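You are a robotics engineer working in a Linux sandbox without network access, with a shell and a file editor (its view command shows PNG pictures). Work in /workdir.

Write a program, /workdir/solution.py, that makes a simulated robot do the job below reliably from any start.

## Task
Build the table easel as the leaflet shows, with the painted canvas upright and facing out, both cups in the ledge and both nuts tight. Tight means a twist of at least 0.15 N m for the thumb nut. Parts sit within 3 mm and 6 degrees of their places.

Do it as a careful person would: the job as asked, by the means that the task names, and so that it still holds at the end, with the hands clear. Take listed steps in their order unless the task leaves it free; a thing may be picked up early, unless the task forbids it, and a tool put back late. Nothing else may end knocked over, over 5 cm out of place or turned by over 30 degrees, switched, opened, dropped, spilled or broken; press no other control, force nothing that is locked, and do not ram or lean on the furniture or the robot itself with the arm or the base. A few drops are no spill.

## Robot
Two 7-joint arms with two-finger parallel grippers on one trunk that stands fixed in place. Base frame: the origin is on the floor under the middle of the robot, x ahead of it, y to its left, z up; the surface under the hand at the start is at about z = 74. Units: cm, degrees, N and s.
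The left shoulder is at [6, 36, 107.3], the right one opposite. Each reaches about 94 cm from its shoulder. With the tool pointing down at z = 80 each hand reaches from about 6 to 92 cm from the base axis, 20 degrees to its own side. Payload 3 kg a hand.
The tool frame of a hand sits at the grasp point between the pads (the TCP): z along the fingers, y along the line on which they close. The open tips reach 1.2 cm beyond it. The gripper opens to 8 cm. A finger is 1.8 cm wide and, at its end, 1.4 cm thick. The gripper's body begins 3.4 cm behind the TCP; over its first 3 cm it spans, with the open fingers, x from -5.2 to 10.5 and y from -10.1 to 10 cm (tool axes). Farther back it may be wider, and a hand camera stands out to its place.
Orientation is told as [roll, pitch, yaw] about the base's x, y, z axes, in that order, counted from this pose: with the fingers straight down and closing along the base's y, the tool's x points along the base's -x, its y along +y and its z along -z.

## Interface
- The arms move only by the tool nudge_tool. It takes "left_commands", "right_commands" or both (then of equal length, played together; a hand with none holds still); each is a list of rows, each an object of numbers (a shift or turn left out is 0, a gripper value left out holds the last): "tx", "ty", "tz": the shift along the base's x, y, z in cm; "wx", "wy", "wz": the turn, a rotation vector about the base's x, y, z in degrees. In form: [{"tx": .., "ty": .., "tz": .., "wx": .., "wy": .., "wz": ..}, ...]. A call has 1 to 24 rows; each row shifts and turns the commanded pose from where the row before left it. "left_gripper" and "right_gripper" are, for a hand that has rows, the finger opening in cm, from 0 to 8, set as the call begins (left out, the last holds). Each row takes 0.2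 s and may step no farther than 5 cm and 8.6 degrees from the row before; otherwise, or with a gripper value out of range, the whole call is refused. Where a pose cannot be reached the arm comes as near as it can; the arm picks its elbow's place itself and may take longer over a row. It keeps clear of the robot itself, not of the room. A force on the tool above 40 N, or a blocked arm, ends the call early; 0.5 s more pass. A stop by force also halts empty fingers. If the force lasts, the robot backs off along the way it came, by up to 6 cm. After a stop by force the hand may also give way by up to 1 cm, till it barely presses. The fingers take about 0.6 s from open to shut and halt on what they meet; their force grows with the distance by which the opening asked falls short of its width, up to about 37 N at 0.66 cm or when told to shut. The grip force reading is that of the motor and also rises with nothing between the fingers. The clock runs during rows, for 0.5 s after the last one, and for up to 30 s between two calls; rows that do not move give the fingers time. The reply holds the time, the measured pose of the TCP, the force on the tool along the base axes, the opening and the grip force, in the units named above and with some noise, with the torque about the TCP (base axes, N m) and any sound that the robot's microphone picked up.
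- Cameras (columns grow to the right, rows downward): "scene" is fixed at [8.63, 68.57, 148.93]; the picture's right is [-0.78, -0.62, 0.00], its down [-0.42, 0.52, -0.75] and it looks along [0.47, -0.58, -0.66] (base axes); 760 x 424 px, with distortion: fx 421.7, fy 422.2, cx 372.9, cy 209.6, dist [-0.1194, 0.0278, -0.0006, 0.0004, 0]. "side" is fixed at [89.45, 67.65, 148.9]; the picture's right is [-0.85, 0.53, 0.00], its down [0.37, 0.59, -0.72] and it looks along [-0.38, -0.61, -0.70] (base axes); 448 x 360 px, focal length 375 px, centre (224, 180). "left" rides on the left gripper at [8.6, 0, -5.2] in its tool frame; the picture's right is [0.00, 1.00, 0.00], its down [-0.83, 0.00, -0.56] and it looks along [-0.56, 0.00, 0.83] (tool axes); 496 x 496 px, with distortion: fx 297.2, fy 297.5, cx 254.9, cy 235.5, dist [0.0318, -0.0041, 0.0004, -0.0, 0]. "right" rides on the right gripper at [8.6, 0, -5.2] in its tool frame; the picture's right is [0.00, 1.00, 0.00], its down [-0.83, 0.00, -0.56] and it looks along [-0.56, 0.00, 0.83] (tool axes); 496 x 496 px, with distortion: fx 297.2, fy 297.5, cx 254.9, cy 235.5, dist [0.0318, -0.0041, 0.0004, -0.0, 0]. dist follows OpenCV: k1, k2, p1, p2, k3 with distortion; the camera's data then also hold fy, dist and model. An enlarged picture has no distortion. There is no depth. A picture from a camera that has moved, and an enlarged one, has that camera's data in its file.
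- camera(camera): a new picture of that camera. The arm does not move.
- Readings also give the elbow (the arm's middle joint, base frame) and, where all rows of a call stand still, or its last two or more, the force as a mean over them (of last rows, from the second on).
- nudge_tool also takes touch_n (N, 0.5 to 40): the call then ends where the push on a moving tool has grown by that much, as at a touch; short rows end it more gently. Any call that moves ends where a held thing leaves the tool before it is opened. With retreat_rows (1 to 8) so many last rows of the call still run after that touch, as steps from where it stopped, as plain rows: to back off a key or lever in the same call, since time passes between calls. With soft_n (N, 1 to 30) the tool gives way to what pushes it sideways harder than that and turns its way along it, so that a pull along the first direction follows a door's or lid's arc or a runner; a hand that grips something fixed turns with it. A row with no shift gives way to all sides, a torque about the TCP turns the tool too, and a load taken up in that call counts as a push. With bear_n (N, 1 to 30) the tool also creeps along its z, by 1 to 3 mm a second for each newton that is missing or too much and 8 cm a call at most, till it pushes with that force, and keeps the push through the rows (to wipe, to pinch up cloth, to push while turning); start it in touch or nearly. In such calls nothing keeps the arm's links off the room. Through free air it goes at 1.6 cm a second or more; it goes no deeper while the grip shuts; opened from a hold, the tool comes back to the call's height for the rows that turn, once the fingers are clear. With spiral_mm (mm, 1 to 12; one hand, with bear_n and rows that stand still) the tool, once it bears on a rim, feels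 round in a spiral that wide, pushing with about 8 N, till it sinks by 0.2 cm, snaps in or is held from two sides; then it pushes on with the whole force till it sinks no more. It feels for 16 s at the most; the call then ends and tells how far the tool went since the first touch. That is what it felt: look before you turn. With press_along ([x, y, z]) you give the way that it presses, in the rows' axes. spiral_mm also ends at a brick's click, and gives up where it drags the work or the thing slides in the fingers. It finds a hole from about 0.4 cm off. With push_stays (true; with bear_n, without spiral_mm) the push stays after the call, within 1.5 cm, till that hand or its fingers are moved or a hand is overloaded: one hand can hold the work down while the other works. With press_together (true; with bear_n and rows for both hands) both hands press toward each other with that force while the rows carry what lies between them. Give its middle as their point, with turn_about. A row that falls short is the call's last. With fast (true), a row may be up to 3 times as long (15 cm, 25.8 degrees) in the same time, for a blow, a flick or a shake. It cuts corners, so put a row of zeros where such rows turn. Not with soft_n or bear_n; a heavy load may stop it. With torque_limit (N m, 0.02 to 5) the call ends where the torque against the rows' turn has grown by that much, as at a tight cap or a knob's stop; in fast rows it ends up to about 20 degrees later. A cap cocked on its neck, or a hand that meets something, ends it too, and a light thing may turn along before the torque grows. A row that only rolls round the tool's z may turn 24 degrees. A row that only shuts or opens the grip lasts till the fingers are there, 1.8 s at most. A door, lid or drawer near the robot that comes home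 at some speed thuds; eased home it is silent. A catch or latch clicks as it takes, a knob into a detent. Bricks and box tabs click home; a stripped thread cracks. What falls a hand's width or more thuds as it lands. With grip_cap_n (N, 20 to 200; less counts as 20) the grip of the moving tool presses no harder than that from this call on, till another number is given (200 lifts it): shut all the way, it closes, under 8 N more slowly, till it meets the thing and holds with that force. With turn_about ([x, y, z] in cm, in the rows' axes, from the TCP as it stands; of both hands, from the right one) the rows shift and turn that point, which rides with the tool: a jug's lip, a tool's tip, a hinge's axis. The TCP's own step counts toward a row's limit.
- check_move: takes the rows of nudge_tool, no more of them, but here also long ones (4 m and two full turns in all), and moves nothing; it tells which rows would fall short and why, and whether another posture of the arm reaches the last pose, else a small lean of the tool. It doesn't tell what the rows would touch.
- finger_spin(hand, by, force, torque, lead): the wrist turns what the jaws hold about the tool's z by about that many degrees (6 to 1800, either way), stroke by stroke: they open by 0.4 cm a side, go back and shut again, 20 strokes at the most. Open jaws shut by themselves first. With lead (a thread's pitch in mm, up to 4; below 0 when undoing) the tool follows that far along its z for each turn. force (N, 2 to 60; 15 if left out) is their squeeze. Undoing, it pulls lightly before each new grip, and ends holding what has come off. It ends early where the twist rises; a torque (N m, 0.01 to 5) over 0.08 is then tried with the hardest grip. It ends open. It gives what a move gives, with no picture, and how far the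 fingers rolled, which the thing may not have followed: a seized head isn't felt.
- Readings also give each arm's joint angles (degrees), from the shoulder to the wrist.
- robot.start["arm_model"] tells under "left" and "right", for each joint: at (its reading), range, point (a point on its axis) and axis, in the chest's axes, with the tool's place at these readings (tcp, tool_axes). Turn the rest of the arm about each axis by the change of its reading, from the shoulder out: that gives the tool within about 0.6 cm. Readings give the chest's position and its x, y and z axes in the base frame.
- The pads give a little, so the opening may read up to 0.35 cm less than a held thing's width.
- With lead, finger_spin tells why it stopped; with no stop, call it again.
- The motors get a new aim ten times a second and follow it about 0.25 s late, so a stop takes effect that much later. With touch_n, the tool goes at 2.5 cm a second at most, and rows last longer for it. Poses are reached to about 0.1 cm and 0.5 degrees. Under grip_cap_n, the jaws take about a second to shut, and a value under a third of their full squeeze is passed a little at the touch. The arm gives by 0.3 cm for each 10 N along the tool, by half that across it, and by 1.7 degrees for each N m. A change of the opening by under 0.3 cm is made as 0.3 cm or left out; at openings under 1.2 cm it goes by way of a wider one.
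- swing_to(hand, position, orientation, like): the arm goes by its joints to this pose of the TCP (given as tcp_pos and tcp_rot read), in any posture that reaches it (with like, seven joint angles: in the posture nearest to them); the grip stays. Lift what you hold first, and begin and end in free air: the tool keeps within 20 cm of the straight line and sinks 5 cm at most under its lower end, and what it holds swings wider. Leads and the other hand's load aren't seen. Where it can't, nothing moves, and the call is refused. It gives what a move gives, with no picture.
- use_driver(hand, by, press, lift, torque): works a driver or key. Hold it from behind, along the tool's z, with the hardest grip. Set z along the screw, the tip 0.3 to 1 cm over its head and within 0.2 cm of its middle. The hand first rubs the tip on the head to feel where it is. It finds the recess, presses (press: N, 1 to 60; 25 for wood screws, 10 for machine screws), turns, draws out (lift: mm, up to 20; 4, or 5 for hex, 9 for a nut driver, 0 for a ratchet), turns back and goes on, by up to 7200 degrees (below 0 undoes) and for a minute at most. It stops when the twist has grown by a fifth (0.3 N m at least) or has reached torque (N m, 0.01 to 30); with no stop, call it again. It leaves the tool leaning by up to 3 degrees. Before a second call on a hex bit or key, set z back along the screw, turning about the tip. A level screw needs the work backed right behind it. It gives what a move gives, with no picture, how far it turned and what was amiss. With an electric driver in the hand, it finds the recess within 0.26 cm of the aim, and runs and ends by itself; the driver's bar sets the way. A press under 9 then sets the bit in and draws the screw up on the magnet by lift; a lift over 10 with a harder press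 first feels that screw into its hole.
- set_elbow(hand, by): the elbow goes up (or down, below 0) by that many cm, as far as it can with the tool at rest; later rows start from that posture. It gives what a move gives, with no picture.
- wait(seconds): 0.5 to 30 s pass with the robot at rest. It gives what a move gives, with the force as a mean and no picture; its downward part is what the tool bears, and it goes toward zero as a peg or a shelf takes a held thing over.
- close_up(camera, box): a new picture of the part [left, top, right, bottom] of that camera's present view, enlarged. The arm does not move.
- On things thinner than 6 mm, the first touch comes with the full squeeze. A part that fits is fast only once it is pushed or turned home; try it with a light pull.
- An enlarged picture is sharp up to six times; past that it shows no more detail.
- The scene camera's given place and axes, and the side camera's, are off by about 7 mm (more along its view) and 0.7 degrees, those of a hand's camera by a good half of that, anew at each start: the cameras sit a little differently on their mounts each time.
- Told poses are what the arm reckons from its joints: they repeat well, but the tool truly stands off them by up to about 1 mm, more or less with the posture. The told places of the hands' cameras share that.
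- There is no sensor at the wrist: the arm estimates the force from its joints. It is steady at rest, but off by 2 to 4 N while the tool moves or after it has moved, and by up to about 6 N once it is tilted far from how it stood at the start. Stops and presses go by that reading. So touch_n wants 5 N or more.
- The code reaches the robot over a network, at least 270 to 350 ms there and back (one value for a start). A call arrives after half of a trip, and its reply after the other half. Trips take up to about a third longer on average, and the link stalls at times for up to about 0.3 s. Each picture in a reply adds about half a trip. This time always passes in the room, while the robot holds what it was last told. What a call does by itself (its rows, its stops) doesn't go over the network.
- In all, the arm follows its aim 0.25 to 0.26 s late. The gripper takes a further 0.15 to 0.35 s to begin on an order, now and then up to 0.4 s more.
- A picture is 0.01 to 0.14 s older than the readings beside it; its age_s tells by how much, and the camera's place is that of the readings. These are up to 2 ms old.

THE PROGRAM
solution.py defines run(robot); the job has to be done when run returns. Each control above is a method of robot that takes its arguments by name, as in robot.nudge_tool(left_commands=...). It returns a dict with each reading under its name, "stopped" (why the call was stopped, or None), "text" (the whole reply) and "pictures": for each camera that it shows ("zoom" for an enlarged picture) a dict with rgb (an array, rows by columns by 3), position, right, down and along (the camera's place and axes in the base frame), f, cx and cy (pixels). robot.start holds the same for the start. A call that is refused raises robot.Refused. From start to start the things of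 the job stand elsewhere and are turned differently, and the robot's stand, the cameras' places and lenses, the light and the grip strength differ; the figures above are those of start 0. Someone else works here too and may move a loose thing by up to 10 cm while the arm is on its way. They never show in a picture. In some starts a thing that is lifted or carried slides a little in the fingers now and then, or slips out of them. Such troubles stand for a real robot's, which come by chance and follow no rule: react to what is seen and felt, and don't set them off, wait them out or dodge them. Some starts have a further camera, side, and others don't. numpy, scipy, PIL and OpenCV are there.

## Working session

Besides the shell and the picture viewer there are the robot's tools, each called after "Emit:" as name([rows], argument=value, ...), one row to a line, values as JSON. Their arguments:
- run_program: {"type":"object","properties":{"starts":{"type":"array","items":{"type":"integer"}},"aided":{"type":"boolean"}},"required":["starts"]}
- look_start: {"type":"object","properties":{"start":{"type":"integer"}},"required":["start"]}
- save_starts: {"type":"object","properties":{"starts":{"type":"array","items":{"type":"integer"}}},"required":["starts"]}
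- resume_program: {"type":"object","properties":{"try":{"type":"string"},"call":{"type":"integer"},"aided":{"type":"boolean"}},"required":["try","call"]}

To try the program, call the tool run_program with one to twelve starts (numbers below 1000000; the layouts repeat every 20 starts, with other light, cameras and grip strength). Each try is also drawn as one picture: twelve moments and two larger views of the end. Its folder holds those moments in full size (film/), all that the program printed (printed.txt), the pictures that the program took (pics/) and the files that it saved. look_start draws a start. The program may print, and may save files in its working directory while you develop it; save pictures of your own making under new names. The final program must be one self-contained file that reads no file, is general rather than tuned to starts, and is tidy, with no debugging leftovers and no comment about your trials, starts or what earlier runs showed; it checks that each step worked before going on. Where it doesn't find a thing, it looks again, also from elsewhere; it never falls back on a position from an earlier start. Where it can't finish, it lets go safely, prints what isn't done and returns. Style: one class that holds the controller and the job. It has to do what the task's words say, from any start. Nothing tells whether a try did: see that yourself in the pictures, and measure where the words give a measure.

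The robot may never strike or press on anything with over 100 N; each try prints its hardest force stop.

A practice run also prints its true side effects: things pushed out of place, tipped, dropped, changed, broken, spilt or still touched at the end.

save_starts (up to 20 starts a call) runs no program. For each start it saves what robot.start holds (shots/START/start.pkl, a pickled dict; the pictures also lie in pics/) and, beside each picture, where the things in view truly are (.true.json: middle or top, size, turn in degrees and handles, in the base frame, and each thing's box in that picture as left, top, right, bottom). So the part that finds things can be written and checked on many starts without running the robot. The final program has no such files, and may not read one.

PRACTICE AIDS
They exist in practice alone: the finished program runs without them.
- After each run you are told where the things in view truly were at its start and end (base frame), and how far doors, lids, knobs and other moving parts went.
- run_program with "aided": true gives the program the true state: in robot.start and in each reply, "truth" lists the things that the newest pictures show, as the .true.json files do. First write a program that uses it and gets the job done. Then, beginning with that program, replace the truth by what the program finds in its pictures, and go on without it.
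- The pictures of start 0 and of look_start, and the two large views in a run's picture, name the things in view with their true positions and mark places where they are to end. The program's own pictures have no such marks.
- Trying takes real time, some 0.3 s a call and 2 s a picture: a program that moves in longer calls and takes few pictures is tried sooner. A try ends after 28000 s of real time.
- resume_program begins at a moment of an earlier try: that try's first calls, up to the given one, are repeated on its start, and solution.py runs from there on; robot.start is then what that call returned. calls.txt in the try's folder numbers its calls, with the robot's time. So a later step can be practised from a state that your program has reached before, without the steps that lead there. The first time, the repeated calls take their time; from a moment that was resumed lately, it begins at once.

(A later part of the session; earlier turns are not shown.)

```bash
cd /workdir && cat src/c_vision.py src/d_find.py
```

```text
    # ------------------------------------------------------------ pictures

    @staticmethod
    def told_camera(picture):
        return frame_of(picture["position"], picture["along"], picture["right"])

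    @staticmethod
    def white_balance(rgb):
        """Gains that give the green table top the same colour in any light."""
        red, green, blue = np.moveaxis(rgb + 1.0, 2, 0)
        table = rgb[(green * green > 1.16 * red * blue) & (green > 1.03 * red)]
        return TABLE_COLOUR / np.median(table, axis=0) if len(table) > 2000 else np.ones(3)

    def camera(self, view):
        return view.told @ self.mount_error[view.hand]

    @staticmethod
    def project(lens, local):
        """Pixels of points that are given in the camera's frame."""
        return local[..., :2] / np.maximum(local[..., 2:], 0.5) * lens["f"] + [lens["cx"], lens["cy"]]

    def snap(self, hand, points=None, margin=1.0):
        """A picture from a hand's camera, enlarged to these points if any are given."""
        lens = self.lens[hand]
        size = np.array(lens["rgb"].shape[1::-1])
        low, high = np.zeros(2), size
        if points is not None:
            camera = self.tool(hand) @ self.mount[hand] @ self.mount_error[hand]
            local = apply(inverse(camera), points)
            pixels = np.clip(self.project(lens, local), 0, size)
            side = np.ptp(pixels, axis=0).max() + 2 * margin * lens["f"] / np.median(length(local))
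            side = np.clip(side, size.min() / 5, size.min())
            low = np.clip((pixels.min(0) + pixels.max(0) - side) / 2, 0, size - side)
            high = low + side
        box = [int(value) for value in (*low, *high)]
        view = self.view_of(hand, self.robot.close_up(camera=hand, box=box)["pictures"]["zoom"])
        self.bias[hand] = self.bias[hand] @ inverse(self.tool(hand)) @ view.frames[hand]
        return view

    def view_of(self, hand, picture):
        """A picture with its edges and colours, and what stood in view when it was taken."""
        rgb = cv2.GaussianBlur(np.float32(picture["rgb"] * self.gains[hand]), (0, 0), 0.9)
        red, green, blue = np.moveaxis(rgb + 1, 2, 0)
        channels = np.dstack([rgb.mean(2), 0.8 * (red - blue), 0.8 * (green - (red + blue) / 2)])
        told = self.told_camera(picture)
        frames = {carrier: self.tool(carrier) for carrier in HANDS}
        frames[hand] = told @ inverse(self.mount[hand])
        view = Record(
            hand=hand, lens=picture, told=told, frames=frames, brightness=channels[..., 0],
            slopes=[cv2.Sobel(channels, -1, dx, 1 - dx, scale=1 / 8) for dx in (1, 0)],
            warmth=np.log(red / blue), greenness=np.log(green * green / (red * blue)) / 2,
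            hands=self.bodies(gripper_solids(self.opening(hand))[:-1], frames[hand])
            + self.bodies(gripper_solids(self.opening(OTHER[hand])), frames[OTHER[hand]]))
        view.green = (view.greenness > 0.09) & (green > 1.04 * red)
        view.warm = (view.warmth > 0.32) & (red > 1.02 * green)
        return view

    def blockers(self, view, without=()):
        """What may hide something in this view."""
        bodies = list(view.hands)
        for thing in self.things:
            if not any(thing is other for other in (self.board, *without)):
                bodies += self.bodies(thing.shape.solids, self.frame(thing.carrier, view) @ thing.place)
        return bodies

    @staticmethod
    def hidden(points, eye, bodies, margin):
        """Which points have a body, grown by the margin, between them and the eye."""
        result = np.zeros(len(points), bool)
        rays = eye - points
        for body in bodies:
            share = np.clip(((body.middle - points) * rays).sum(1) / (rays * rays).sum(1), 0, 1)
            near = length(points + rays * share[:, None] - body.middle) < body.radius + 0.5
            if near.any():
                rate = rays[near] @ body.planes[:, :3].T + 1e-9
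                cross = (margin - points[near] @ body.planes[:, :3].T - body.planes[:, 3]) / rate
                result[near] |= (np.where(rate < 0, cross, 0).max(1).clip(0)
                                 < np.where(rate > 0, cross, 1).min(1).clip(None, 1))
        return result

    # ------------------------------------------------------------ fitting a model to pictures

    def edge_points(self, model, place, view, camera, blockers):
        """The model's edge points that show in a view, and how each moves across its edge."""
        eye = camera[:3, 3]
        facing = (model.normals * unit(apply(inverse(place), eye) - model.points)[:, None]).sum(2)
        outline = (facing.max(1) > 0) & (facing.min(1) <= 0)
        keep = np.flatnonzero(outline | (model.sharp & (facing.min(1) > 0) & (facing.max(1) > 0.15)))
        points = apply(place, model.points[keep])
        local = apply(inverse(camera), points)
        pixels = self.project(view.lens, local)
        ahead = apply(inverse(camera) @ place, model.points[keep] + 0.01 * model.along[keep])
        along = (self.project(view.lens, ahead) - pixels) * local[:, 2:] / view.lens["f"] / 0.01
        seen = ((pixels > 4) & (pixels < np.array(view.warm.shape[::-1]) - 5)).all(1)
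        seen &= (local[:, 2] > 2) & (length(along) > 0.25)
        seen &= ~self.hidden(points, eye, self.bodies(model.solids, place), -0.02)
        seen[seen] = ~self.hidden(points[seen], eye, blockers, 0.1)
        across, local = unit(along[seen])[:, ::-1] * [1, -1], local[seen]
        rate = np.column_stack([across, -(across * local[:, :2]).sum(1) / local[:, 2]])
        edge = model.edge[keep[seen]]
        return Record(points=points[seen], pixels=pixels[seen], across=across,
                      rate=rate * view.lens["f"] / local[:, 2:] @ camera[:3, :3].T,
                      scale=view.lens["f"] / local[:, 2], index=keep[seen],
                      weight=np.minimum(1, 4 / np.bincount(edge)[edge]) ** 0.5)

    @staticmethod
    def edge_profiles(view, marks, reach, colour):
        """How strong an edge the picture has at each pixel step across the model's edges."""
        across = marks.across[:, None]
        along = across[..., ::-1] * [1, -1]
        spots = marks.pixels[:, None] + np.arange(-reach, reach + 1)[:, None] * across

        def sample(image, offset):
            return cv2.remap(image, (spots + offset).astype(np.float32), None, cv2.INTER_LINEAR)

        dx, dy = (sum(sample(s, k * along) for k in (-2, 0, 2)) / 3 for s in view.slopes)
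        strength = length(dx * across[..., :1] + dy * across[..., 1:])
        strength -= 1.2 * length(dx * along[..., :1] + dy * along[..., 1:])
        if colour == "warm":
            warm = view.warm.astype(np.float32)
            strength *= np.maximum(sample(warm, 3 * across), sample(warm, -3 * across))
        return strength.clip(0)

    @staticmethod
    def motion_rates(marks, frame):
        """Pixels that each edge point moves per cm and per degree along a frame's axes."""
        spin = np.radians(np.cross(marks.points - frame[:3, 3], marks.rate))
        return np.hstack([marks.rate @ frame[:3, :3], spin @ frame[:3, :3]])

    def best_alignment(self, profiles, rates, weights, middle):
        """The change, in standard deviations, that puts most edge points on edges."""
        reach = profiles.shape[1] // 2
        response = profiles / (profiles + 4)
        rows = np.arange(len(profiles))[:, None]
        mean, spread = np.zeros(len(middle)), np.eye(len(middle))
        for width in np.geomspace(max(reach / 8, 1.5), 1, 6):
            wide = ndimage.maximum_filter1d(response, 2 * int(width) + 1, axis=1)
            wide = (ndimage.gaussian_filter1d(wide, width, axis=1) + response / 3) * weights[:, None]
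            trials = self.random.multivariate_normal(mean, spread, 700, method="cholesky")
            trials[0], trials[1] = mean, 0
            columns = np.clip(np.rint(rates @ trials.T).astype(int) + reach, 0, 2 * reach)
            scores = wide[rows, columns].sum(0) / weights.sum()
            best = trials[np.argsort(0.003 * ((trials - middle) ** 2).sum(1) - scores)[:25]]
            mean, spread = best[:8].mean(0), 1.3 * np.cov(best.T) + 0.04 * spread
        return best[0]

    @staticmethod
    def nearest_edges(profiles):
        """Offset and strength of the edge that lies nearest the middle of each profile."""
        steps = np.arange(1, profiles.shape[1] - 1) - profiles.shape[1] // 2
        before, here, after = profiles[:, :-2], profiles[:, 1:-1], profiles[:, 2:]
        merit = np.where((here >= before) & (here > after), here, 0) * np.exp(-steps ** 2 / 8)
        pick = (np.arange(len(profiles)), merit.argmax(1))
        bend = np.minimum(before[pick] - 2 * here[pick] + after[pick], -1e-6)
        offset = steps[pick[1]] + np.clip((before[pick] - after[pick]) / bend / 2, -1, 1)
        return offset, here[pick] * (merit[pick] > 0)

    def fit(self, thing, views, slack, axes=np.eye(4), search=True, calibrate=False):
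        """The thing's place that agrees best with the edges in the views.

        slack: how far off it may be, in cm and degrees along the axes. With calibrate, the
        camera's mount is fitted too. Each view but the last may wobble a little, as the arm's
        error changes with its posture. The result's support is the share of the edges found.
        """
        model = thing.shape
        pivot = axes if thing.carrier in HANDS else placed_at(axes, apply(thing.place, model.middle))
        blockers = [self.blockers(view, (thing, *thing.parts)) for view in views]
        slack = np.r_[slack, [0.4] * 6 * calibrate, [0] * 3, [0.05] * 3 * (len(views) - 1)]
        state, searches = np.zeros(len(slack)), 2 * search
        for step in range(searches + 5):
            change = state * slack
            place = pivot @ pose(change[:3], change[3:6]) @ inverse(pivot) @ thing.place
            remount = pose(change[6:9], change[9:12]) if calibrate else np.eye(4)
            marks, rates = [], []
            for number, view in enumerate(views):
                wobble = slice(len(slack) - 3 * number - 3, len(slack) - 3 * number)
                camera = shifted(self.camera(view) @ remount, change[wobble])
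                frame = self.frame(thing.carrier, view)
                marks.append(self.edge_points(model, frame @ place, view, camera, blockers[number]))
                rate = np.zeros((len(marks[-1].points), len(slack)))
                rate[:, :6] = self.motion_rates(marks[-1], frame @ pivot)
                if calibrate:
                    rate[:, 6:12] = -self.motion_rates(marks[-1], camera)
                rate[:, wobble] = -marks[-1].rate
                rates.append(rate * slack)
            rates = np.concatenate(rates)
            if len(rates) < 8:
                return Record(place=thing.place, support=0, supports=[0] * len(views), found=0,
                              expected=0)
            narrow = 0.3 ** step
            reach = int(np.clip(2.5 * narrow * np.median(length(rates)), 6, 90))
            profiles = np.concatenate([
                self.edge_profiles(view, mark, reach if step < searches else 5, model.colour)
                for view, mark in zip(views, marks) if len(mark.points)])
            weights = np.concatenate([mark.weight for mark in marks])
            if step < searches:
                free = 12 if calibrate else 6
                state[:free] += narrow * self.best_alignment(
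                    profiles, narrow * rates[:, :free], weights, -state[:free] / narrow * (step == 0))
                continue
            offsets, strengths = self.nearest_edges(profiles)
            tolerance = 0.6 + 0.008 * np.concatenate([mark.scale for mark in marks])
            trust = weights * strengths / (strengths + 5) / (0.6 * tolerance) ** 2
            update = np.zeros(len(state))
            for _ in range(4):
                misses = (offsets - rates @ update) / tolerance
                heavy = rates.T * (trust / (1 + misses ** 2) ** 1.5)
                normal = heavy @ rates + np.eye(len(state))
                update = np.linalg.solve(normal, heavy @ offsets - state)
            state += update
        found = weights * (np.abs(misses) < 1.3) * np.minimum(1, strengths / 2.5)
        cuts = np.cumsum([len(mark.points) for mark in marks])[:-1]
        return Record(place=place, remount=remount, found=found.sum(), expected=weights.sum(), marks=marks,
                      support=found.sum() / weights.sum(),
                      doubt=np.sqrt(np.diag(np.linalg.inv(normal)))[:6] * slack[:6],
                      supports=[part.sum() / max(whole.sum(), 4) for part, whole in
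                                zip(np.split(found, cuts), np.split(weights, cuts))])

    # ------------------------------------------------------------ finding the parts

    def survey(self, shift=(0, 0, 0)):
        """Pictures of the whole table from above."""
        views = []
        for hand in HANDS:
            if not self.held(hand):
                self.park(OTHER[hand])
                for spot in SURVEY_SPOTS[hand]:
                    camera = pose(turn=18 * Y) @ TOOL_DOWN @ self.mount[hand]
                    tool = placed_at(camera, np.add(spot, shift)) @ inverse(self.mount[hand])
                    while self.strain(hand, [tool]) > 0.3 and tool[0, 3] > 50:
                        tool = shifted(tool, -2 * X)
                    self.travel(hand, tool, grip=8)
                    views.append(self.snap(hand))
        return views

    def plans(self, views, layer, height, masked=True):
        """Each view's layer laid on the table's grid at a height; NaN where it is hidden."""
        result = []
        for view in views:
            to_camera = inverse(self.camera(view))
            covered = np.zeros(view.warm.shape, np.uint8)
            for body in self.blockers(view) if masked else view.hands:
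                local = apply(to_camera, body.corners)
                if local[:, 2].min() > 1:
                    outline = cv2.convexHull(self.project(view.lens, local).astype(np.int32))
                    cv2.fillConvexPoly(covered, outline, 1)
            image = np.where(cv2.dilate(covered, np.ones((7, 7))), np.nan, layer(view))
            pixels = self.project(view.lens, apply(to_camera, CELLS + height * Z)).astype(np.float32)
            result.append(cv2.remap(image.astype(np.float32), pixels, None, cv2.INTER_LINEAR,
                                    borderValue=np.nan))
        return np.array(result)

    @staticmethod
    def merged(plans, unseen=0.2):
        count = np.isfinite(plans).sum(0)
        return np.where(count, np.nansum(plans, 0) / np.maximum(count, 1), unseen).astype(np.float32)

    @staticmethod
    def stencil(solids, frame, border):
        """Weights that add up a plan inside these solids' outline and subtract it just outside."""
        outlines = [apply(frame, body.corners)[:, 1::-1] / CELL for body in solids]
        half = int(max(np.abs(outline).max() for outline in outlines) + border / CELL + 3)
        inside = np.zeros((2 * half + 1,) * 2, np.uint8)
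        for outline in outlines:
            fine = np.rint((outline + half) * 16).astype(np.int32)
            cv2.fillConvexPoly(inside, cv2.convexHull(fine), 1, shift=4)
        distance = cv2.distanceTransform(1 - inside, cv2.DIST_L2, 3) * CELL
        ring = (distance > 0.2) & (distance < border)
        return (inside / inside.sum() - ring / ring.sum()).astype(np.float32)

    @staticmethod
    def peaks(score, count, gap):
        """The places and values of a plan's highest hills."""
        tops = np.argwhere((score == cv2.dilate(score, np.ones((int(gap / CELL) | 1,) * 2)))
                           & (score > score.max() / 10))
        tops = tops[np.argsort(-score[tuple(tops.T)])[:count]]
        return [(CELLS[i, j], score[i, j]) for i, j in tops]

    @staticmethod
    def resting(model, up, yaw, spot=(0, 0, 0)):
        """The part's pose with this axis up, its middle over the spot and its foot at it."""
        frame = pose(turn=yaw * Z) @ pose(turn=180 * X if up[2] < -0.9 else swing(up, Z))
        middle, foot = apply(frame, model.middle), apply(frame, model.corners)[:, 2].min()
        return shifted(frame, np.subtract(spot, [*middle[:2], foot]))

    def matches(self, model, up, plan, allowed, border=1.0, yaws=None, count=4):
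        """The best places for the part's outline in a plan, each with its score."""
        if yaws is None:
            yaws = np.linspace(0, 360, 2 * int(12 + 2 * model.size), endpoint=False)
        found = []
        for yaw in yaws:
            kernel = self.stencil(model.solids, self.resting(model, up, yaw), border)
            score = cv2.filter2D(plan, -1, kernel, borderType=cv2.BORDER_REPLICATE) * allowed
            found += [(value, yaw, spot) for spot, value in self.peaks(score, count, 3)]
        chosen = []
        for value, yaw, spot in sorted(found, key=lambda match: -match[0]):
            if len(chosen) < count and value > 0.3 and not any(
                    length(spot - s) < 2 and abs((yaw - y + 180) % 360 - 180) < 25 + 400 * (
                        len(model.turns) > 4) for _, y, s in chosen):
                chosen.append((value, yaw, spot))
        return chosen

    def nearest_views(self, views, point, count=3):
        def offside(view):
            pixel = self.project(view.lens, apply(inverse(self.camera(view)), point))
            return length(pixel - np.array(view.warm.shape[::-1]) * [0.5, 0.4])
        return sorted(views, key=offside)[:count]

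    def fit_guess(self, kind, place, views):
        """Fits a part from a guessed place; it lies level unless it leans on something."""
        model = SHAPES[kind]
        views = self.nearest_views(views, apply(place, model.middle))
        level = self.fit(new_thing(kind, place), views, [0.4, 0.4, 0.04, 0.1, 0.1, 3])
        if level.support > 0.8:
            return level
        leaning = self.fit(new_thing(kind, place), views, [0.4, 0.4, 0.4, 4, 4, 3])
        sunk = apply(leaning.place, model.corners)[:, 2].min() < TABLE_TOP - 0.4
        return leaning if leaning.found > 1.2 * level.found and not sunk else level

    def find_furniture(self, views):
        """Finds the table's green top, the parts board on it and the leaflet behind that."""
        green = self.merged(self.plans(views, lambda view: view.green, TABLE_TOP), 0)
        patches = ndimage.label(ndimage.binary_opening(green > 0.6, iterations=3))[0]
        large = (np.bincount(patches.ravel()) * CELL ** 2 > 100)[patches] & (patches > 0)
        if not large.any():
            raise RuntimeError("the table is not in view")
        found = self.matches(SHAPES["board"], Z, 1 - green, self.hull_of(large), 3, range(-120, -59))
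        if not found:
            raise RuntimeError("the parts board is not in view")
        _, yaw, spot = found[0]
        self.board = self.add_thing("board", pose(spot + TABLE_TOP * Z, yaw * Z))
        self.locate(self.board, self.nearest_views(views, self.board.place[:3, 3], 6),
                    [0.7, 0.7, 0.02, 0.01, 0.01, 0.7], needed=0)
        self.table = self.hull_of(large | self.near_board(5))
        white = self.merged(self.plans(views, self.whiteness, TABLE_TOP), 0)
        foot = Record(solids=[prism(rectangle(0, 0, 42, 6), 0, 1)], middle=np.zeros(3), turns=[0],
                      corners=np.zeros((1, 3)))
        found = self.matches(foot, Z, 1 - green + white, self.table, 3, range(-120, -59, 2))
        for _, yaw, spot in found:
            if apply(inverse(self.board.place), spot)[1] > 18:
                self.add_thing("leaflet", pose(spot + TABLE_TOP * Z, yaw * Z) @ pose(-3 * Y))
                break

    @staticmethod
    def hull_of(cells):
        outline = cv2.convexHull(np.argwhere(cells)[:, ::-1].astype(np.int32))
        return cv2.fillConvexPoly(np.zeros(GRID_SIZE, np.uint8), outline, 1)

    @staticmethod
    def whiteness(view):
        return ((view.brightness > 160) | (view.warmth > 0.08)) & ~view.warm & ~view.green

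    def find_cloths(self, views):
        """Adds the bulky things that lie on the table beside the board."""
        green = self.merged(self.plans(views, lambda view: view.green, TABLE_TOP), 1)
        covered = np.uint8((green < 0.3) & ~self.near_board(1)) * self.table
        disc = cv2.getStructuringElement(cv2.MORPH_ELLIPSE, (int(8 / CELL),) * 2)
        patches, count = ndimage.label(cv2.morphologyEx(covered, cv2.MORPH_OPEN, disc))
        for number in range(1, count + 1):
            outline = cv2.boxPoints(cv2.minAreaRect(np.float32(CELLS[patches == number, :2])))
            self.add_thing("cloth", pose(TABLE_TOP * Z), shape([prism(outline, 0, 4.5, (0, 1))]))

    def near_board(self, margin):
        """The cells of the table's grid that lie within a margin round the board."""
        local = np.abs(apply(inverse(self.board.place), CELLS))
        return (local[..., 0] < 41 + margin) & (local[..., 1] < 15 + margin)

    def missing(self, kind):
        return SHAPES[kind].count - sum(thing.kind == kind for thing in self.things)

    def spot_parts(self, kind, views):
        """Adds the parts of this kind that the survey shows and that aren't known yet."""
        model, guesses, count = SHAPES[kind], [], 3 + 2 * self.missing(kind)
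        allowed, yaws = cv2.dilate(self.table, np.ones((9, 9))), [0] if kind == "nut" else None
        for up in model.rests:
            top = TABLE_TOP + BOARD_THICKNESS + np.ptp(model.corners @ up)
            if kind == "canvas":
                plan = self.merged(self.plans(views, self.whiteness, top)) ** 2
                allowed, yaws = self.near_board(10), range(0, 180, 3)
            else:
                plan = self.merged(self.plans(views, lambda view: view.warm, top - 0.3))
            for value, yaw, spot in self.matches(model, up, plan, allowed, yaws=yaws, count=count):
                guesses.append((value, self.resting(model, up, yaw,
                                                    spot + self.surface_under(spot) * Z)))
        fits = []
        for value, place in sorted(guesses, key=lambda guess: -guess[0])[:count + 2]:
            fit = self.fit_guess(kind, place, views)
            fits.append((value * fit.support * min(1, fit.found / 15), fit))
        for _, fit in sorted(fits, key=lambda rated: -rated[0]):
            if self.missing(kind) and fit.support > 0.45 and self.is_vacant(model, fit.place):
                self.add_thing(kind, self.facing_out(fit.place, views) if kind == "canvas"
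                               else fit.place)

    def facing_out(self, place, views):
        """The canvas's pose with the more colourful of its faces as the front."""
        def colourfulness(frame):
            points = apply(frame, [(x, -0.8, z) for x in range(-5, 6) for z in range(2, 13)])
            for view in sorted(views, key=lambda view: (inverse(frame) @ view.told)[1, 3]):
                eye = self.camera(view)[:3, 3]
                pixels = self.project(view.lens, apply(inverse(self.camera(view)), points))
                seen = ((pixels > 0) & (pixels < view.warm.shape[::-1])).all(1)
                seen &= ~self.hidden(points, eye, self.blockers(view), 0.3)
                if seen.mean() > 0.6 and unit(eye - points[0]) @ frame[:3, 1] < -0.2:
                    columns, rows = pixels[seen].astype(int).T
                    return view.greenness[rows, columns].std()
            return 0.05

        return max((place, place @ HALF_TURN), key=colourfulness)

    def is_vacant(self, model, place):
        """Whether the part could be at this place without lying inside another one."""
        core = apply(place, (model.corners + 2 * model.middle) / 3)
        return self.clearance(core, self.obstacles([self.board]), 0) > -0.1

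    def glints(self, views):
        """Places where something small and grey, such as a steel cup, stands out on the table."""
        def corners(view):
            strength = cv2.cornerMinEigenVal(view.brightness / np.median(view.brightness), 5)
            return np.sqrt(strength.clip(0)) * (1 - cv2.dilate(np.uint8(view.warm), np.ones((9, 9))))

        plans = self.plans(views, corners, TABLE_TOP + 2.7)
        seen = np.isfinite(plans)
        blurred = np.array([cv2.GaussianBlur(plan, (0, 0), 1 / CELL) for plan in np.nan_to_num(plans)])
        score = np.exp(self.merged(np.where(seen, np.log(blurred + 1e-3), np.nan), -7))
        score -= cv2.medianBlur(cv2.resize(score, None, fx=0.2, fy=0.2), 5).repeat(5, 0).repeat(5, 1) * 2
        spots = self.peaks(score * cv2.dilate(self.table, np.ones((13, 13))), 8, 5)
        return [spot + self.surface_under(spot) * Z for spot, _ in spots]

    def spot_cups(self, views):
        """Takes a close look at each glint, till both cups are known."""
        for spot in self.glints(views):
            room = self.clearance(np.array([spot + 1.6 * Z]), self.obstacles([self.board]), 0)
            if self.missing("cup") and room > 0.5:
                self.examine_glint(spot)

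    def best_cup(self, spot, view):
        """The fit of a cup that stands, lies or leans on the board's edge near this spot."""
        levels = list({self.surface_under(spot + (x, y, 0)) for x, y in circle(0, 0, 3, 8)})
        guesses, lean = [(Z, 0)] * 10 + [(X, yaw) for yaw in range(0, 180, 8)], 0.5
        if len(levels) > 1:
            guesses, lean = guesses + [(unit(3 * Z + X), yaw) for yaw in range(0, 360, 15)], 10
        foot = np.array([*spot[:2], np.mean(levels)])
        places = [self.resting(SHAPES["cup"], up, yaw, foot + pose(turn=137 * k * Z)[:3, 0])
                  for k, (up, yaw) in enumerate(guesses)]
        for slack, keep in ((0.9, 5), (0.4, 2), (0.2, 1)):
            fits = [self.fit(new_thing("cup", place), [view],
                             [slack, slack, 0.1 + lean / 30, lean, lean, 8]) for place in places]
            fits.sort(key=lambda fit: -fit.support * min(1, fit.found / 30))
            places = [fit.place for fit in fits[:keep]]
        return fits[0]

    def examine_glint(self, spot):
        """Adds a cup if there is one at this spot; a slanting look tells which end is open."""
        hand, model = self.nearest_hand(spot), SHAPES["cup"]
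        around = apply(pose(spot), prism(rectangle(0, 0, 5, 5), 0, 3.6).corners)
        self.park(OTHER[hand])
        views = [self.look_at(hand, around, 22)]
        fit = self.best_cup(spot, views[0])
        if fit.support < 0.55:
            return
        axis = fit.place[:3, 2] * np.sign(fit.place[0, 2])
        yaw = np.degrees(np.arctan2(axis[1], axis[0])) * (abs(axis[2]) < 0.7)
        for turn in (0, 180, 60):
            views.append(self.look_at(hand, around, 22, yaw + turn, -15))
            fit = self.fit(new_thing("cup", fit.place), views, [0.3, 0.3, 0.4, 3, 3, 3])
            sight = unit(self.camera(views[-1])[:3, 3] - apply(fit.place, model.middle))
            place = fit.place if sight @ fit.place[:3, 2] > 0 else fit.place @ CUP_FLIP
            if fit.support < 0.5 or not self.is_vacant(model, place):
                return
            if sight @ place[:3, 2] > 0.35:
                place = place if self.is_mouth(place, views[-1]) else place @ CUP_FLIP
                self.add_thing("cup", frame_of(place[:3, 3], place[:3, 2], Z + X / 1000))
                return

    def is_mouth(self, place, view):
        """Whether the cup's upper end has a thin, bright rim; its bottom is an even mirror."""
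        rings = [[(x, y, 3.4) for x, y in circle(0, 0, r)] for r in np.linspace(1.25, 1.55, 7)]
        pixels = self.project(view.lens, apply(inverse(self.camera(view)) @ place, rings))
        values = np.log(ndimage.map_coordinates(view.brightness, pixels.T[::-1], order=1) + 5)
        return np.median((values[:, 2:] - values[:, :-2]).max(1)) > 0.2
```

```bash
cd /workdir && cat src/e_plan.py src/g_job.py src/h_build.py
```

```text
    # ------------------------------------------------------------ planning

    def effort(self, hand, tool, opening, bodies, rise=0):
        """The cost of bringing the open hand to this pose, from behind and from above."""
        points = self.hand_points(opening)
        swept = np.concatenate([apply(tool, points - back * Z) for back in (0, 2, 5, BACK_OFF)]
                               + [apply(tool, points) + up * Z for up in np.arange(2, rise + 4, 2)])
        room = self.clearance(swept, [body for body in bodies if body.owner is not self.board], 0)
        ground = self.clearance(swept, [body for body in bodies if body.owner is self.board])
        if room < 0.1 or ground < -0.2:
            return np.inf
        tools = [tool, tool @ pose(-BACK_OFF * Z)] + [shifted(tool, (rise + 4) * Z)] * (rise > 0)
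        return 0.4 / room + self.strain(hand, tools, bodies)

    def ways_to_take(self, thing, holds):
        """Each hand and hold that can take the thing, with its cost, cheapest first."""
        bodies, ways = self.obstacles([thing]), []
        for hand, hold in itertools.product(HANDS, holds):
            tool = self.where(thing) @ hold.frame
            for play in (1.6, 0.9) if tool[2, 2] < -0.5 else ():
                cost = self.effort(hand, tool, hold.width + play, bodies) + (1.6 - play)
                ways.append(Record(thing=thing, hand=hand, cost=cost + hold.dislike,
                                   hold=Record(**{**vars(hold), "play": play})))
                if cost < 1.5:
                    break
        return sorted((way for way in ways if way.cost < np.inf), key=lambda way: way.cost)

    def way_to_seat(self, thing, hand, hold, seat, known):
        """The cost of seating the part with this hold, and the turn of the seat that suits it."""
        bodies, options = self.obstacles([thing]), []
        for turn in thing.shape.turns:
            goal = seat @ pose(turn=turn * Z)
            key = (hand, *np.rint(10.1 * goal @ hold.frame).astype(int).flat)
            if key not in known:
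                known[key] = self.effort(hand, self.base.place @ goal @ hold.frame,
                                         hold.width + 1, bodies, thing.shape.lead)
            options.append((known[key], goal))
        return min(options, key=lambda option: option[0])

    def direct_way(self, things, seat, known):
        """The cheapest way for one hand to take one of these parts to the seat, or None."""
        best = None
        for way in (way for thing in things for way in self.ways_to_take(thing, thing.shape.grasps)):
            limit = best.cost if best else 6
            if way.cost < limit:
                cost, way.seat = self.way_to_seat(way.thing, way.hand, way.hold, seat, known)
                way.cost += cost
                best = way if way.cost < limit else best
        return best

    def handover_way(self, things, seat, known):
        """The cheapest way for one hand to lift a part and the other to seat it, or None."""
        things, options = [thing for thing in things if thing.kind in HANDED_OVER], []
        for way in (way for thing in things for way in self.ways_to_take(thing, thing.shape.lifts)):
            giver = self.bodies(gripper_solids(way.hold.width + 1), way.hold.frame)
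            for hold in way.thing.shape.grasps:
                points = apply(hold.frame, self.hand_points(hold.width + hold.play))
                room = self.clearance(points, giver, -np.inf)
                if room > 0.15 and hold.frame[:3, 2] @ way.hold.frame[:3, 2] < 0.7:
                    cost, goal = self.way_to_seat(way.thing, OTHER[way.hand], hold, seat, known)
                    options.append((way.cost + cost + 0.3 / room, way, hold, goal))
        for cost, way, hold, goal in sorted(options, key=lambda option: option[0])[:6]:
            way.meeting = self.meeting_place(way, hold) if cost < np.inf else None
            if way.meeting is not None:
                way.second_hold, way.seat = hold, goal
                return way
        return None

    def meeting_place(self, way, hold):
        """A pose of the part in the air at which the second hand can take it over, or None."""
        first, second = way.hold.frame[:3, 2], hold.frame[:3, 2]
        across = first - second + 0.05 * (hold.frame[:3, 3] - way.hold.frame[:3, 3])
        to_part = inverse(frame_of(way.thing.shape.middle, -first - second, across))
        upright = frame_of((0, 0, 0), Z, -SIDE[way.hand] * Y)
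        bodies, best = self.obstacles([way.thing]), (2.5, None)
        x = np.clip(self.board.place[0, 3], 50, 56)
        options = itertools.product((96, 102, 108), (-4, 6), (0, -30, 30, -60, 60), (0, -25, 25))
        for dislike, (z, y, yaw, lean) in sorted(
                ((o[0] - 96) / 40 + abs(o[2]) / 300 + abs(o[3]) / 200, o) for o in options):
            place = pose((x, y, z), yaw * Z) @ pose(turn=lean * Y) @ upright @ to_part
            room = self.clearance(apply(place, self.part_points[way.thing.kind]), bodies, enough=4)
            cost = dislike if room >= 4 else np.inf
            for hand, grip in ((way.hand, way.hold), (OTHER[way.hand], hold)):
                if cost < best[0] - 0.3:
                    cost += self.effort(hand, place @ grip.frame, grip.width + 2, bodies)
                else:
                    cost = np.inf
            best = min(best, (cost, place), key=lambda option: option[0])
        return best[1]

    def free_places(self, thing, near, turns=(0,), up=None, tight=False):
        """Places on the board, clear of the other things, nearest to a point first.

        Unless they may be tight, they leave room to work round the easel.
        """
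        bodies = self.obstacles([thing, self.board])
        bodies += self.bodies([FOOTPRINT if tight else WORK_SPACE], self.site())
        now = self.where(thing)
        if up is None:
            up = self.rests_of(thing)[0]
        level = pose(turn=swing(now[:3, :3] @ up, Z)) @ now
        yaw = heading(level @ inverse(self.resting(thing.shape, up, 0)))
        options = []
        for x, y, turn in itertools.product(range(-38, 39, 2), range(-12, 13, 2), turns):
            spot = apply(self.board.place, (x, y, BOARD_THICKNESS))
            place = self.resting(thing.shape, up, yaw + turn, spot)
            on_board = np.abs(apply(inverse(self.board.place) @ place, thing.shape.corners))
            if (on_board[:, :2] < (40, 14)).all():
                room = self.clearance(apply(place, self.part_points[thing.kind]), bodies, 0, 5)
                if room > (0.8 if tight else 2):
                    options.append((length(spot - near) - 6 * room + abs(turn) / 30, turn, place))
        chosen = []
        for _, turn, place in sorted(options, key=lambda option: option[0]):
            if all(turn != t or length(place[:3, 3] - p[:3, 3]) > 5 for t, p in chosen):
                chosen.append((turn, place))
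                yield place

    def rests_of(self, thing):
        """The part's axes that can point up, the one that now does so first."""
        return sorted(thing.shape.rests, key=lambda axis: -self.where(thing)[2, :3] @ axis)

    def ways_to_carry(self, thing, places):
        """For each of these places that one hand can move the thing to, the cheapest way."""
        bodies = self.obstacles([thing])
        takes = self.ways_to_take(thing, thing.shape.lifts + thing.shape.grasps)
        twins = [pose(turn=turn * Z) for turn in thing.shape.turns]
        for place in places if takes else ():
            best, tried = Record(cost=6), 0
            for way in takes:
                twin = min(twins, key=lambda twin: (place @ twin @ way.hold.frame)[2, 2].round(1))
                tool = place @ twin @ way.hold.frame
                if way.cost + 0.5 < best.cost and tool[2, 2] < -0.5 and tried < 12:
                    cost, tried = self.effort(way.hand, tool, way.hold.width + 1.2, bodies), tried + 1
                    if cost < 2 and way.cost + cost < best.cost:
                        best = Record(**{**vars(way), "cost": way.cost + cost}, place=place, twin=twin)
            if best.cost < 6:
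                yield best

    def way_to_carry(self, thing, places):
        return next(self.ways_to_carry(thing, places), None)

    def staging_ways(self, thing, seat, up):
        """Ways to set the part down, with this axis up, between where it lies and its seat."""
        round_foot = abs(up[2]) == 1 and len(thing.shape.turns) > 4
        near = (thing.place[:3, 3] + apply(self.base.place, seat[:3, 3] * [3, 0, 0])) / 2
        places = self.free_places(thing, near, range(-135, 181, 180 if round_foot else 45), up)
        return self.ways_to_carry(thing, list(itertools.islice(places, 60)))

    def staging_way(self, things, seat, known):
        """A way to move one of these parts to where there is a cheap way on to the seat."""
        best = (np.inf, None)
        for rest, plan in itertools.product(range(len(things[0].shape.rests)),
                                            (self.direct_way, self.handover_way)):
            for thing in things:
                lying = thing.place
                for way in self.staging_ways(thing, seat, self.rests_of(thing)[rest]):
                    thing.place = way.place
                    onward = way.cost + 1 < best[0] and plan([thing], seat, known)
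                    thing.place = lying
                    if onward and way.cost + onward.cost < best[0]:
                        best = (way.cost + onward.cost, way)
                    if best[0] < 2.5:
                        break
            if best[1]:
                break
        return best[1]

    def freeing_way(self, things):
        """A way to move one of these parts to an open place that both hands reach."""
        middle = self.base.place[:3, 3] - 30 * Y
        for thing in things:
            places = self.free_places(thing, middle, range(-135, 181, 45))
            way = length(thing.place[:3, 3] - middle) > 8 and self.way_to_carry(
                thing, itertools.islice(places, 60))
            if way and length(way.place[:3, 3] - thing.place[:3, 3]) > 5:
                return way
        return None

    def clearing_way(self, things):
        """A way to move a part from beside these ones or, if they lie free, from beside the easel."""
        bodies = [body for thing in things for body in self.bodies(thing.shape.solids, thing.place)]
        if any(self.ways_to_take(thing, thing.shape.lifts + thing.shape.grasps) for thing in things):
            bodies = self.bodies([WORK_SPACE], self.base.place)

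        def gap(thing, place):
            return self.clearance(apply(place, self.part_points[thing.kind]), bodies, 0, 7)

        others = [other for kind in KINDS[2:] if kind != things[0].kind for other in self.loose(kind)]
        for other in sorted(others, key=lambda other: gap(other, other.place)):
            way = gap(other, other.place) < 5 and self.way_to_carry(other, (
                place for place in self.free_places(other, other.place[:3, 3])
                if gap(other, place) > gap(other, other.place) + 1.9))
            if way:
                return way
        return None

    # ------------------------------------------------------------ the job

    def take_stock(self, views, kinds):
        """Brings the list of loose things up to date from a survey."""
        afresh = not self.board
        if afresh:
            self.find_furniture(views)
        for thing in [thing for kind in kinds for thing in self.loose(kind)]:
            nearest = self.nearest_views(views, apply(thing.place, thing.shape.middle))
            fit = self.fit(thing, nearest, [0.1, 0.1, 0.05, 0.5, 0.5, 1], search=False)
            if fit.support < (0.25 if thing.kind == "cup" else 0.55) and fit.expected > 8:
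                self.forget(thing)
        for kind in kinds:
            if self.missing(kind) and kind != "cup":
                self.spot_parts(kind, views)
        if self.missing("base") and not afresh:
            self.things.append(self.base)
        self.base = next(iter(self.loose("base")), None)
        if afresh:
            self.find_cloths(views)
        for kind in ("canvas", "base"):
            if self.missing(kind):
                raise RuntimeError(f"the {kind} was not found")
        if self.loose("canvas") and not self.loose("holder"):
            self.add_thing("holder", self.loose("canvas")[0].place)
        if "cup" in kinds:
            self.spot_cups(views)

    def look_round(self, shift):
        """Surveys the table; the first time, the cameras are measured as well."""
        views = self.survey(shift)
        if len(self.calibrated) < 2:
            self.take_stock(views, ("canvas", "base", "rail"))
            for hand in HANDS:
                if hand not in self.calibrated:
                    self.calibrate(hand)
            self.things, self.board = [], None
        self.take_stock(views, KINDS)

    def find_parts(self):
        """Looks for the parts from up to three sides; any still hidden may show later."""
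        for shift in SURVEY_SHIFTS[:3]:
            if any(self.missing(kind) for kind in KINDS):
                self.look_round(shift)

    def site(self):
        """The base's place for the build: on the board, between the parts, facing the robot."""
        board = self.board.place
        back = np.clip(52 - board[0, 3], -4.5, 4.5)
        return board @ pose((-3, back, BOARD_THICKNESS))

    def clear(self, space, frame, kinds):
        """Moves the loose parts of these kinds that lie in a space to free places."""
        zone = self.bodies([space], frame)
        for thing in [thing for kind in kinds for thing in self.loose(kind)]:
            if self.clearance(apply(thing.place, self.part_points[thing.kind]), zone, 0) < 1:
                way = self.way_to_carry(thing, self.free_places(thing, thing.place[:3, 3]))
                if way:
                    self.carry(way)

    def position_base(self):
        """Clears the site and puts the base on it."""
        self.clear(WORK_SPACE, self.site(), ("cup", "nut"))
        self.clear(FOOTPRINT, self.site(), KINDS[2:])
        shift, turn = difference(self.base.place, self.site())
        if length(shift) > 1.5 or length(turn) > 4 or abs(shift[2]) > 0.2:
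            self.carry(self.way_to_carry(self.base, [self.site()]))
        hand = self.nearest_hand(self.base.place[:3, 3])
        self.park(OTHER[hand])
        view = self.look_at(hand, self.corners_of(self.base), 32)
        self.locate(self.base, [view], [0.3, 0.3, 0.05, 0.1, 0.1, 2])

    def seated(self, seat):
        return next((thing for thing in self.things if thing.seat is seat), None)

    def do_step(self, kind, seat):
        self.clear(FOOTPRINT, self.base.place, [other for other in KINDS[2:] if other != kind])
        thing = self.seated(seat) or self.mount_part(kind, seat)
        if kind == "nut":
            self.tighten(thing)
        self.inspect(thing)

    def free_hands(self):
        """Puts down whatever the hands hold, and takes them out of the way."""
        for hand in sorted(HANDS, key=lambda hand: bool(self.held(hand))):
            thing = self.held(hand)
            if thing and self.opening(hand) < thing.width - 0.6:
                self.forget(thing)
            if self.held(hand):
                self.lay_down(hand)
            elif self.clearance(apply(self.tool(hand), self.hand_points(self.opening(hand))),
                                self.obstacles(hands=[OTHER[hand]])) < 1.5:
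                self.let_go(hand)
            self.park(hand)

    def persist(self, step, *arguments):
        """Does a step; after trouble, looks over the table and tries again. Tells if it worked."""
        for shift in [None, *SURVEY_SHIFTS[::-1]]:
            try:
                if shift:
                    self.free_hands()
                    self.look_round(shift)
                step(*arguments)
                return True
            except (RuntimeError, ValueError) as trouble:
                print(f"Trouble: {trouble}.")
        return False

    def build(self):
        """Does the leaflet's steps in their order, and ends with the hands empty and clear."""
        jobs = [("find the parts", self.find_parts), ("put the base in place", self.position_base)]
        jobs += [(f"fit the {kind}", self.do_step, kind, seat) for kind, seat in STEPS]
        while jobs and self.persist(*jobs[0][1:]):
            jobs.pop(0)
        if not self.persist(self.free_hands):
            jobs.append(("take the hands clear",))
        print("Not done: " + ", ".join(job[0] for job in jobs) if jobs else "The easel is built.")


def run(robot):
    EaselBuilder(robot).build()
```

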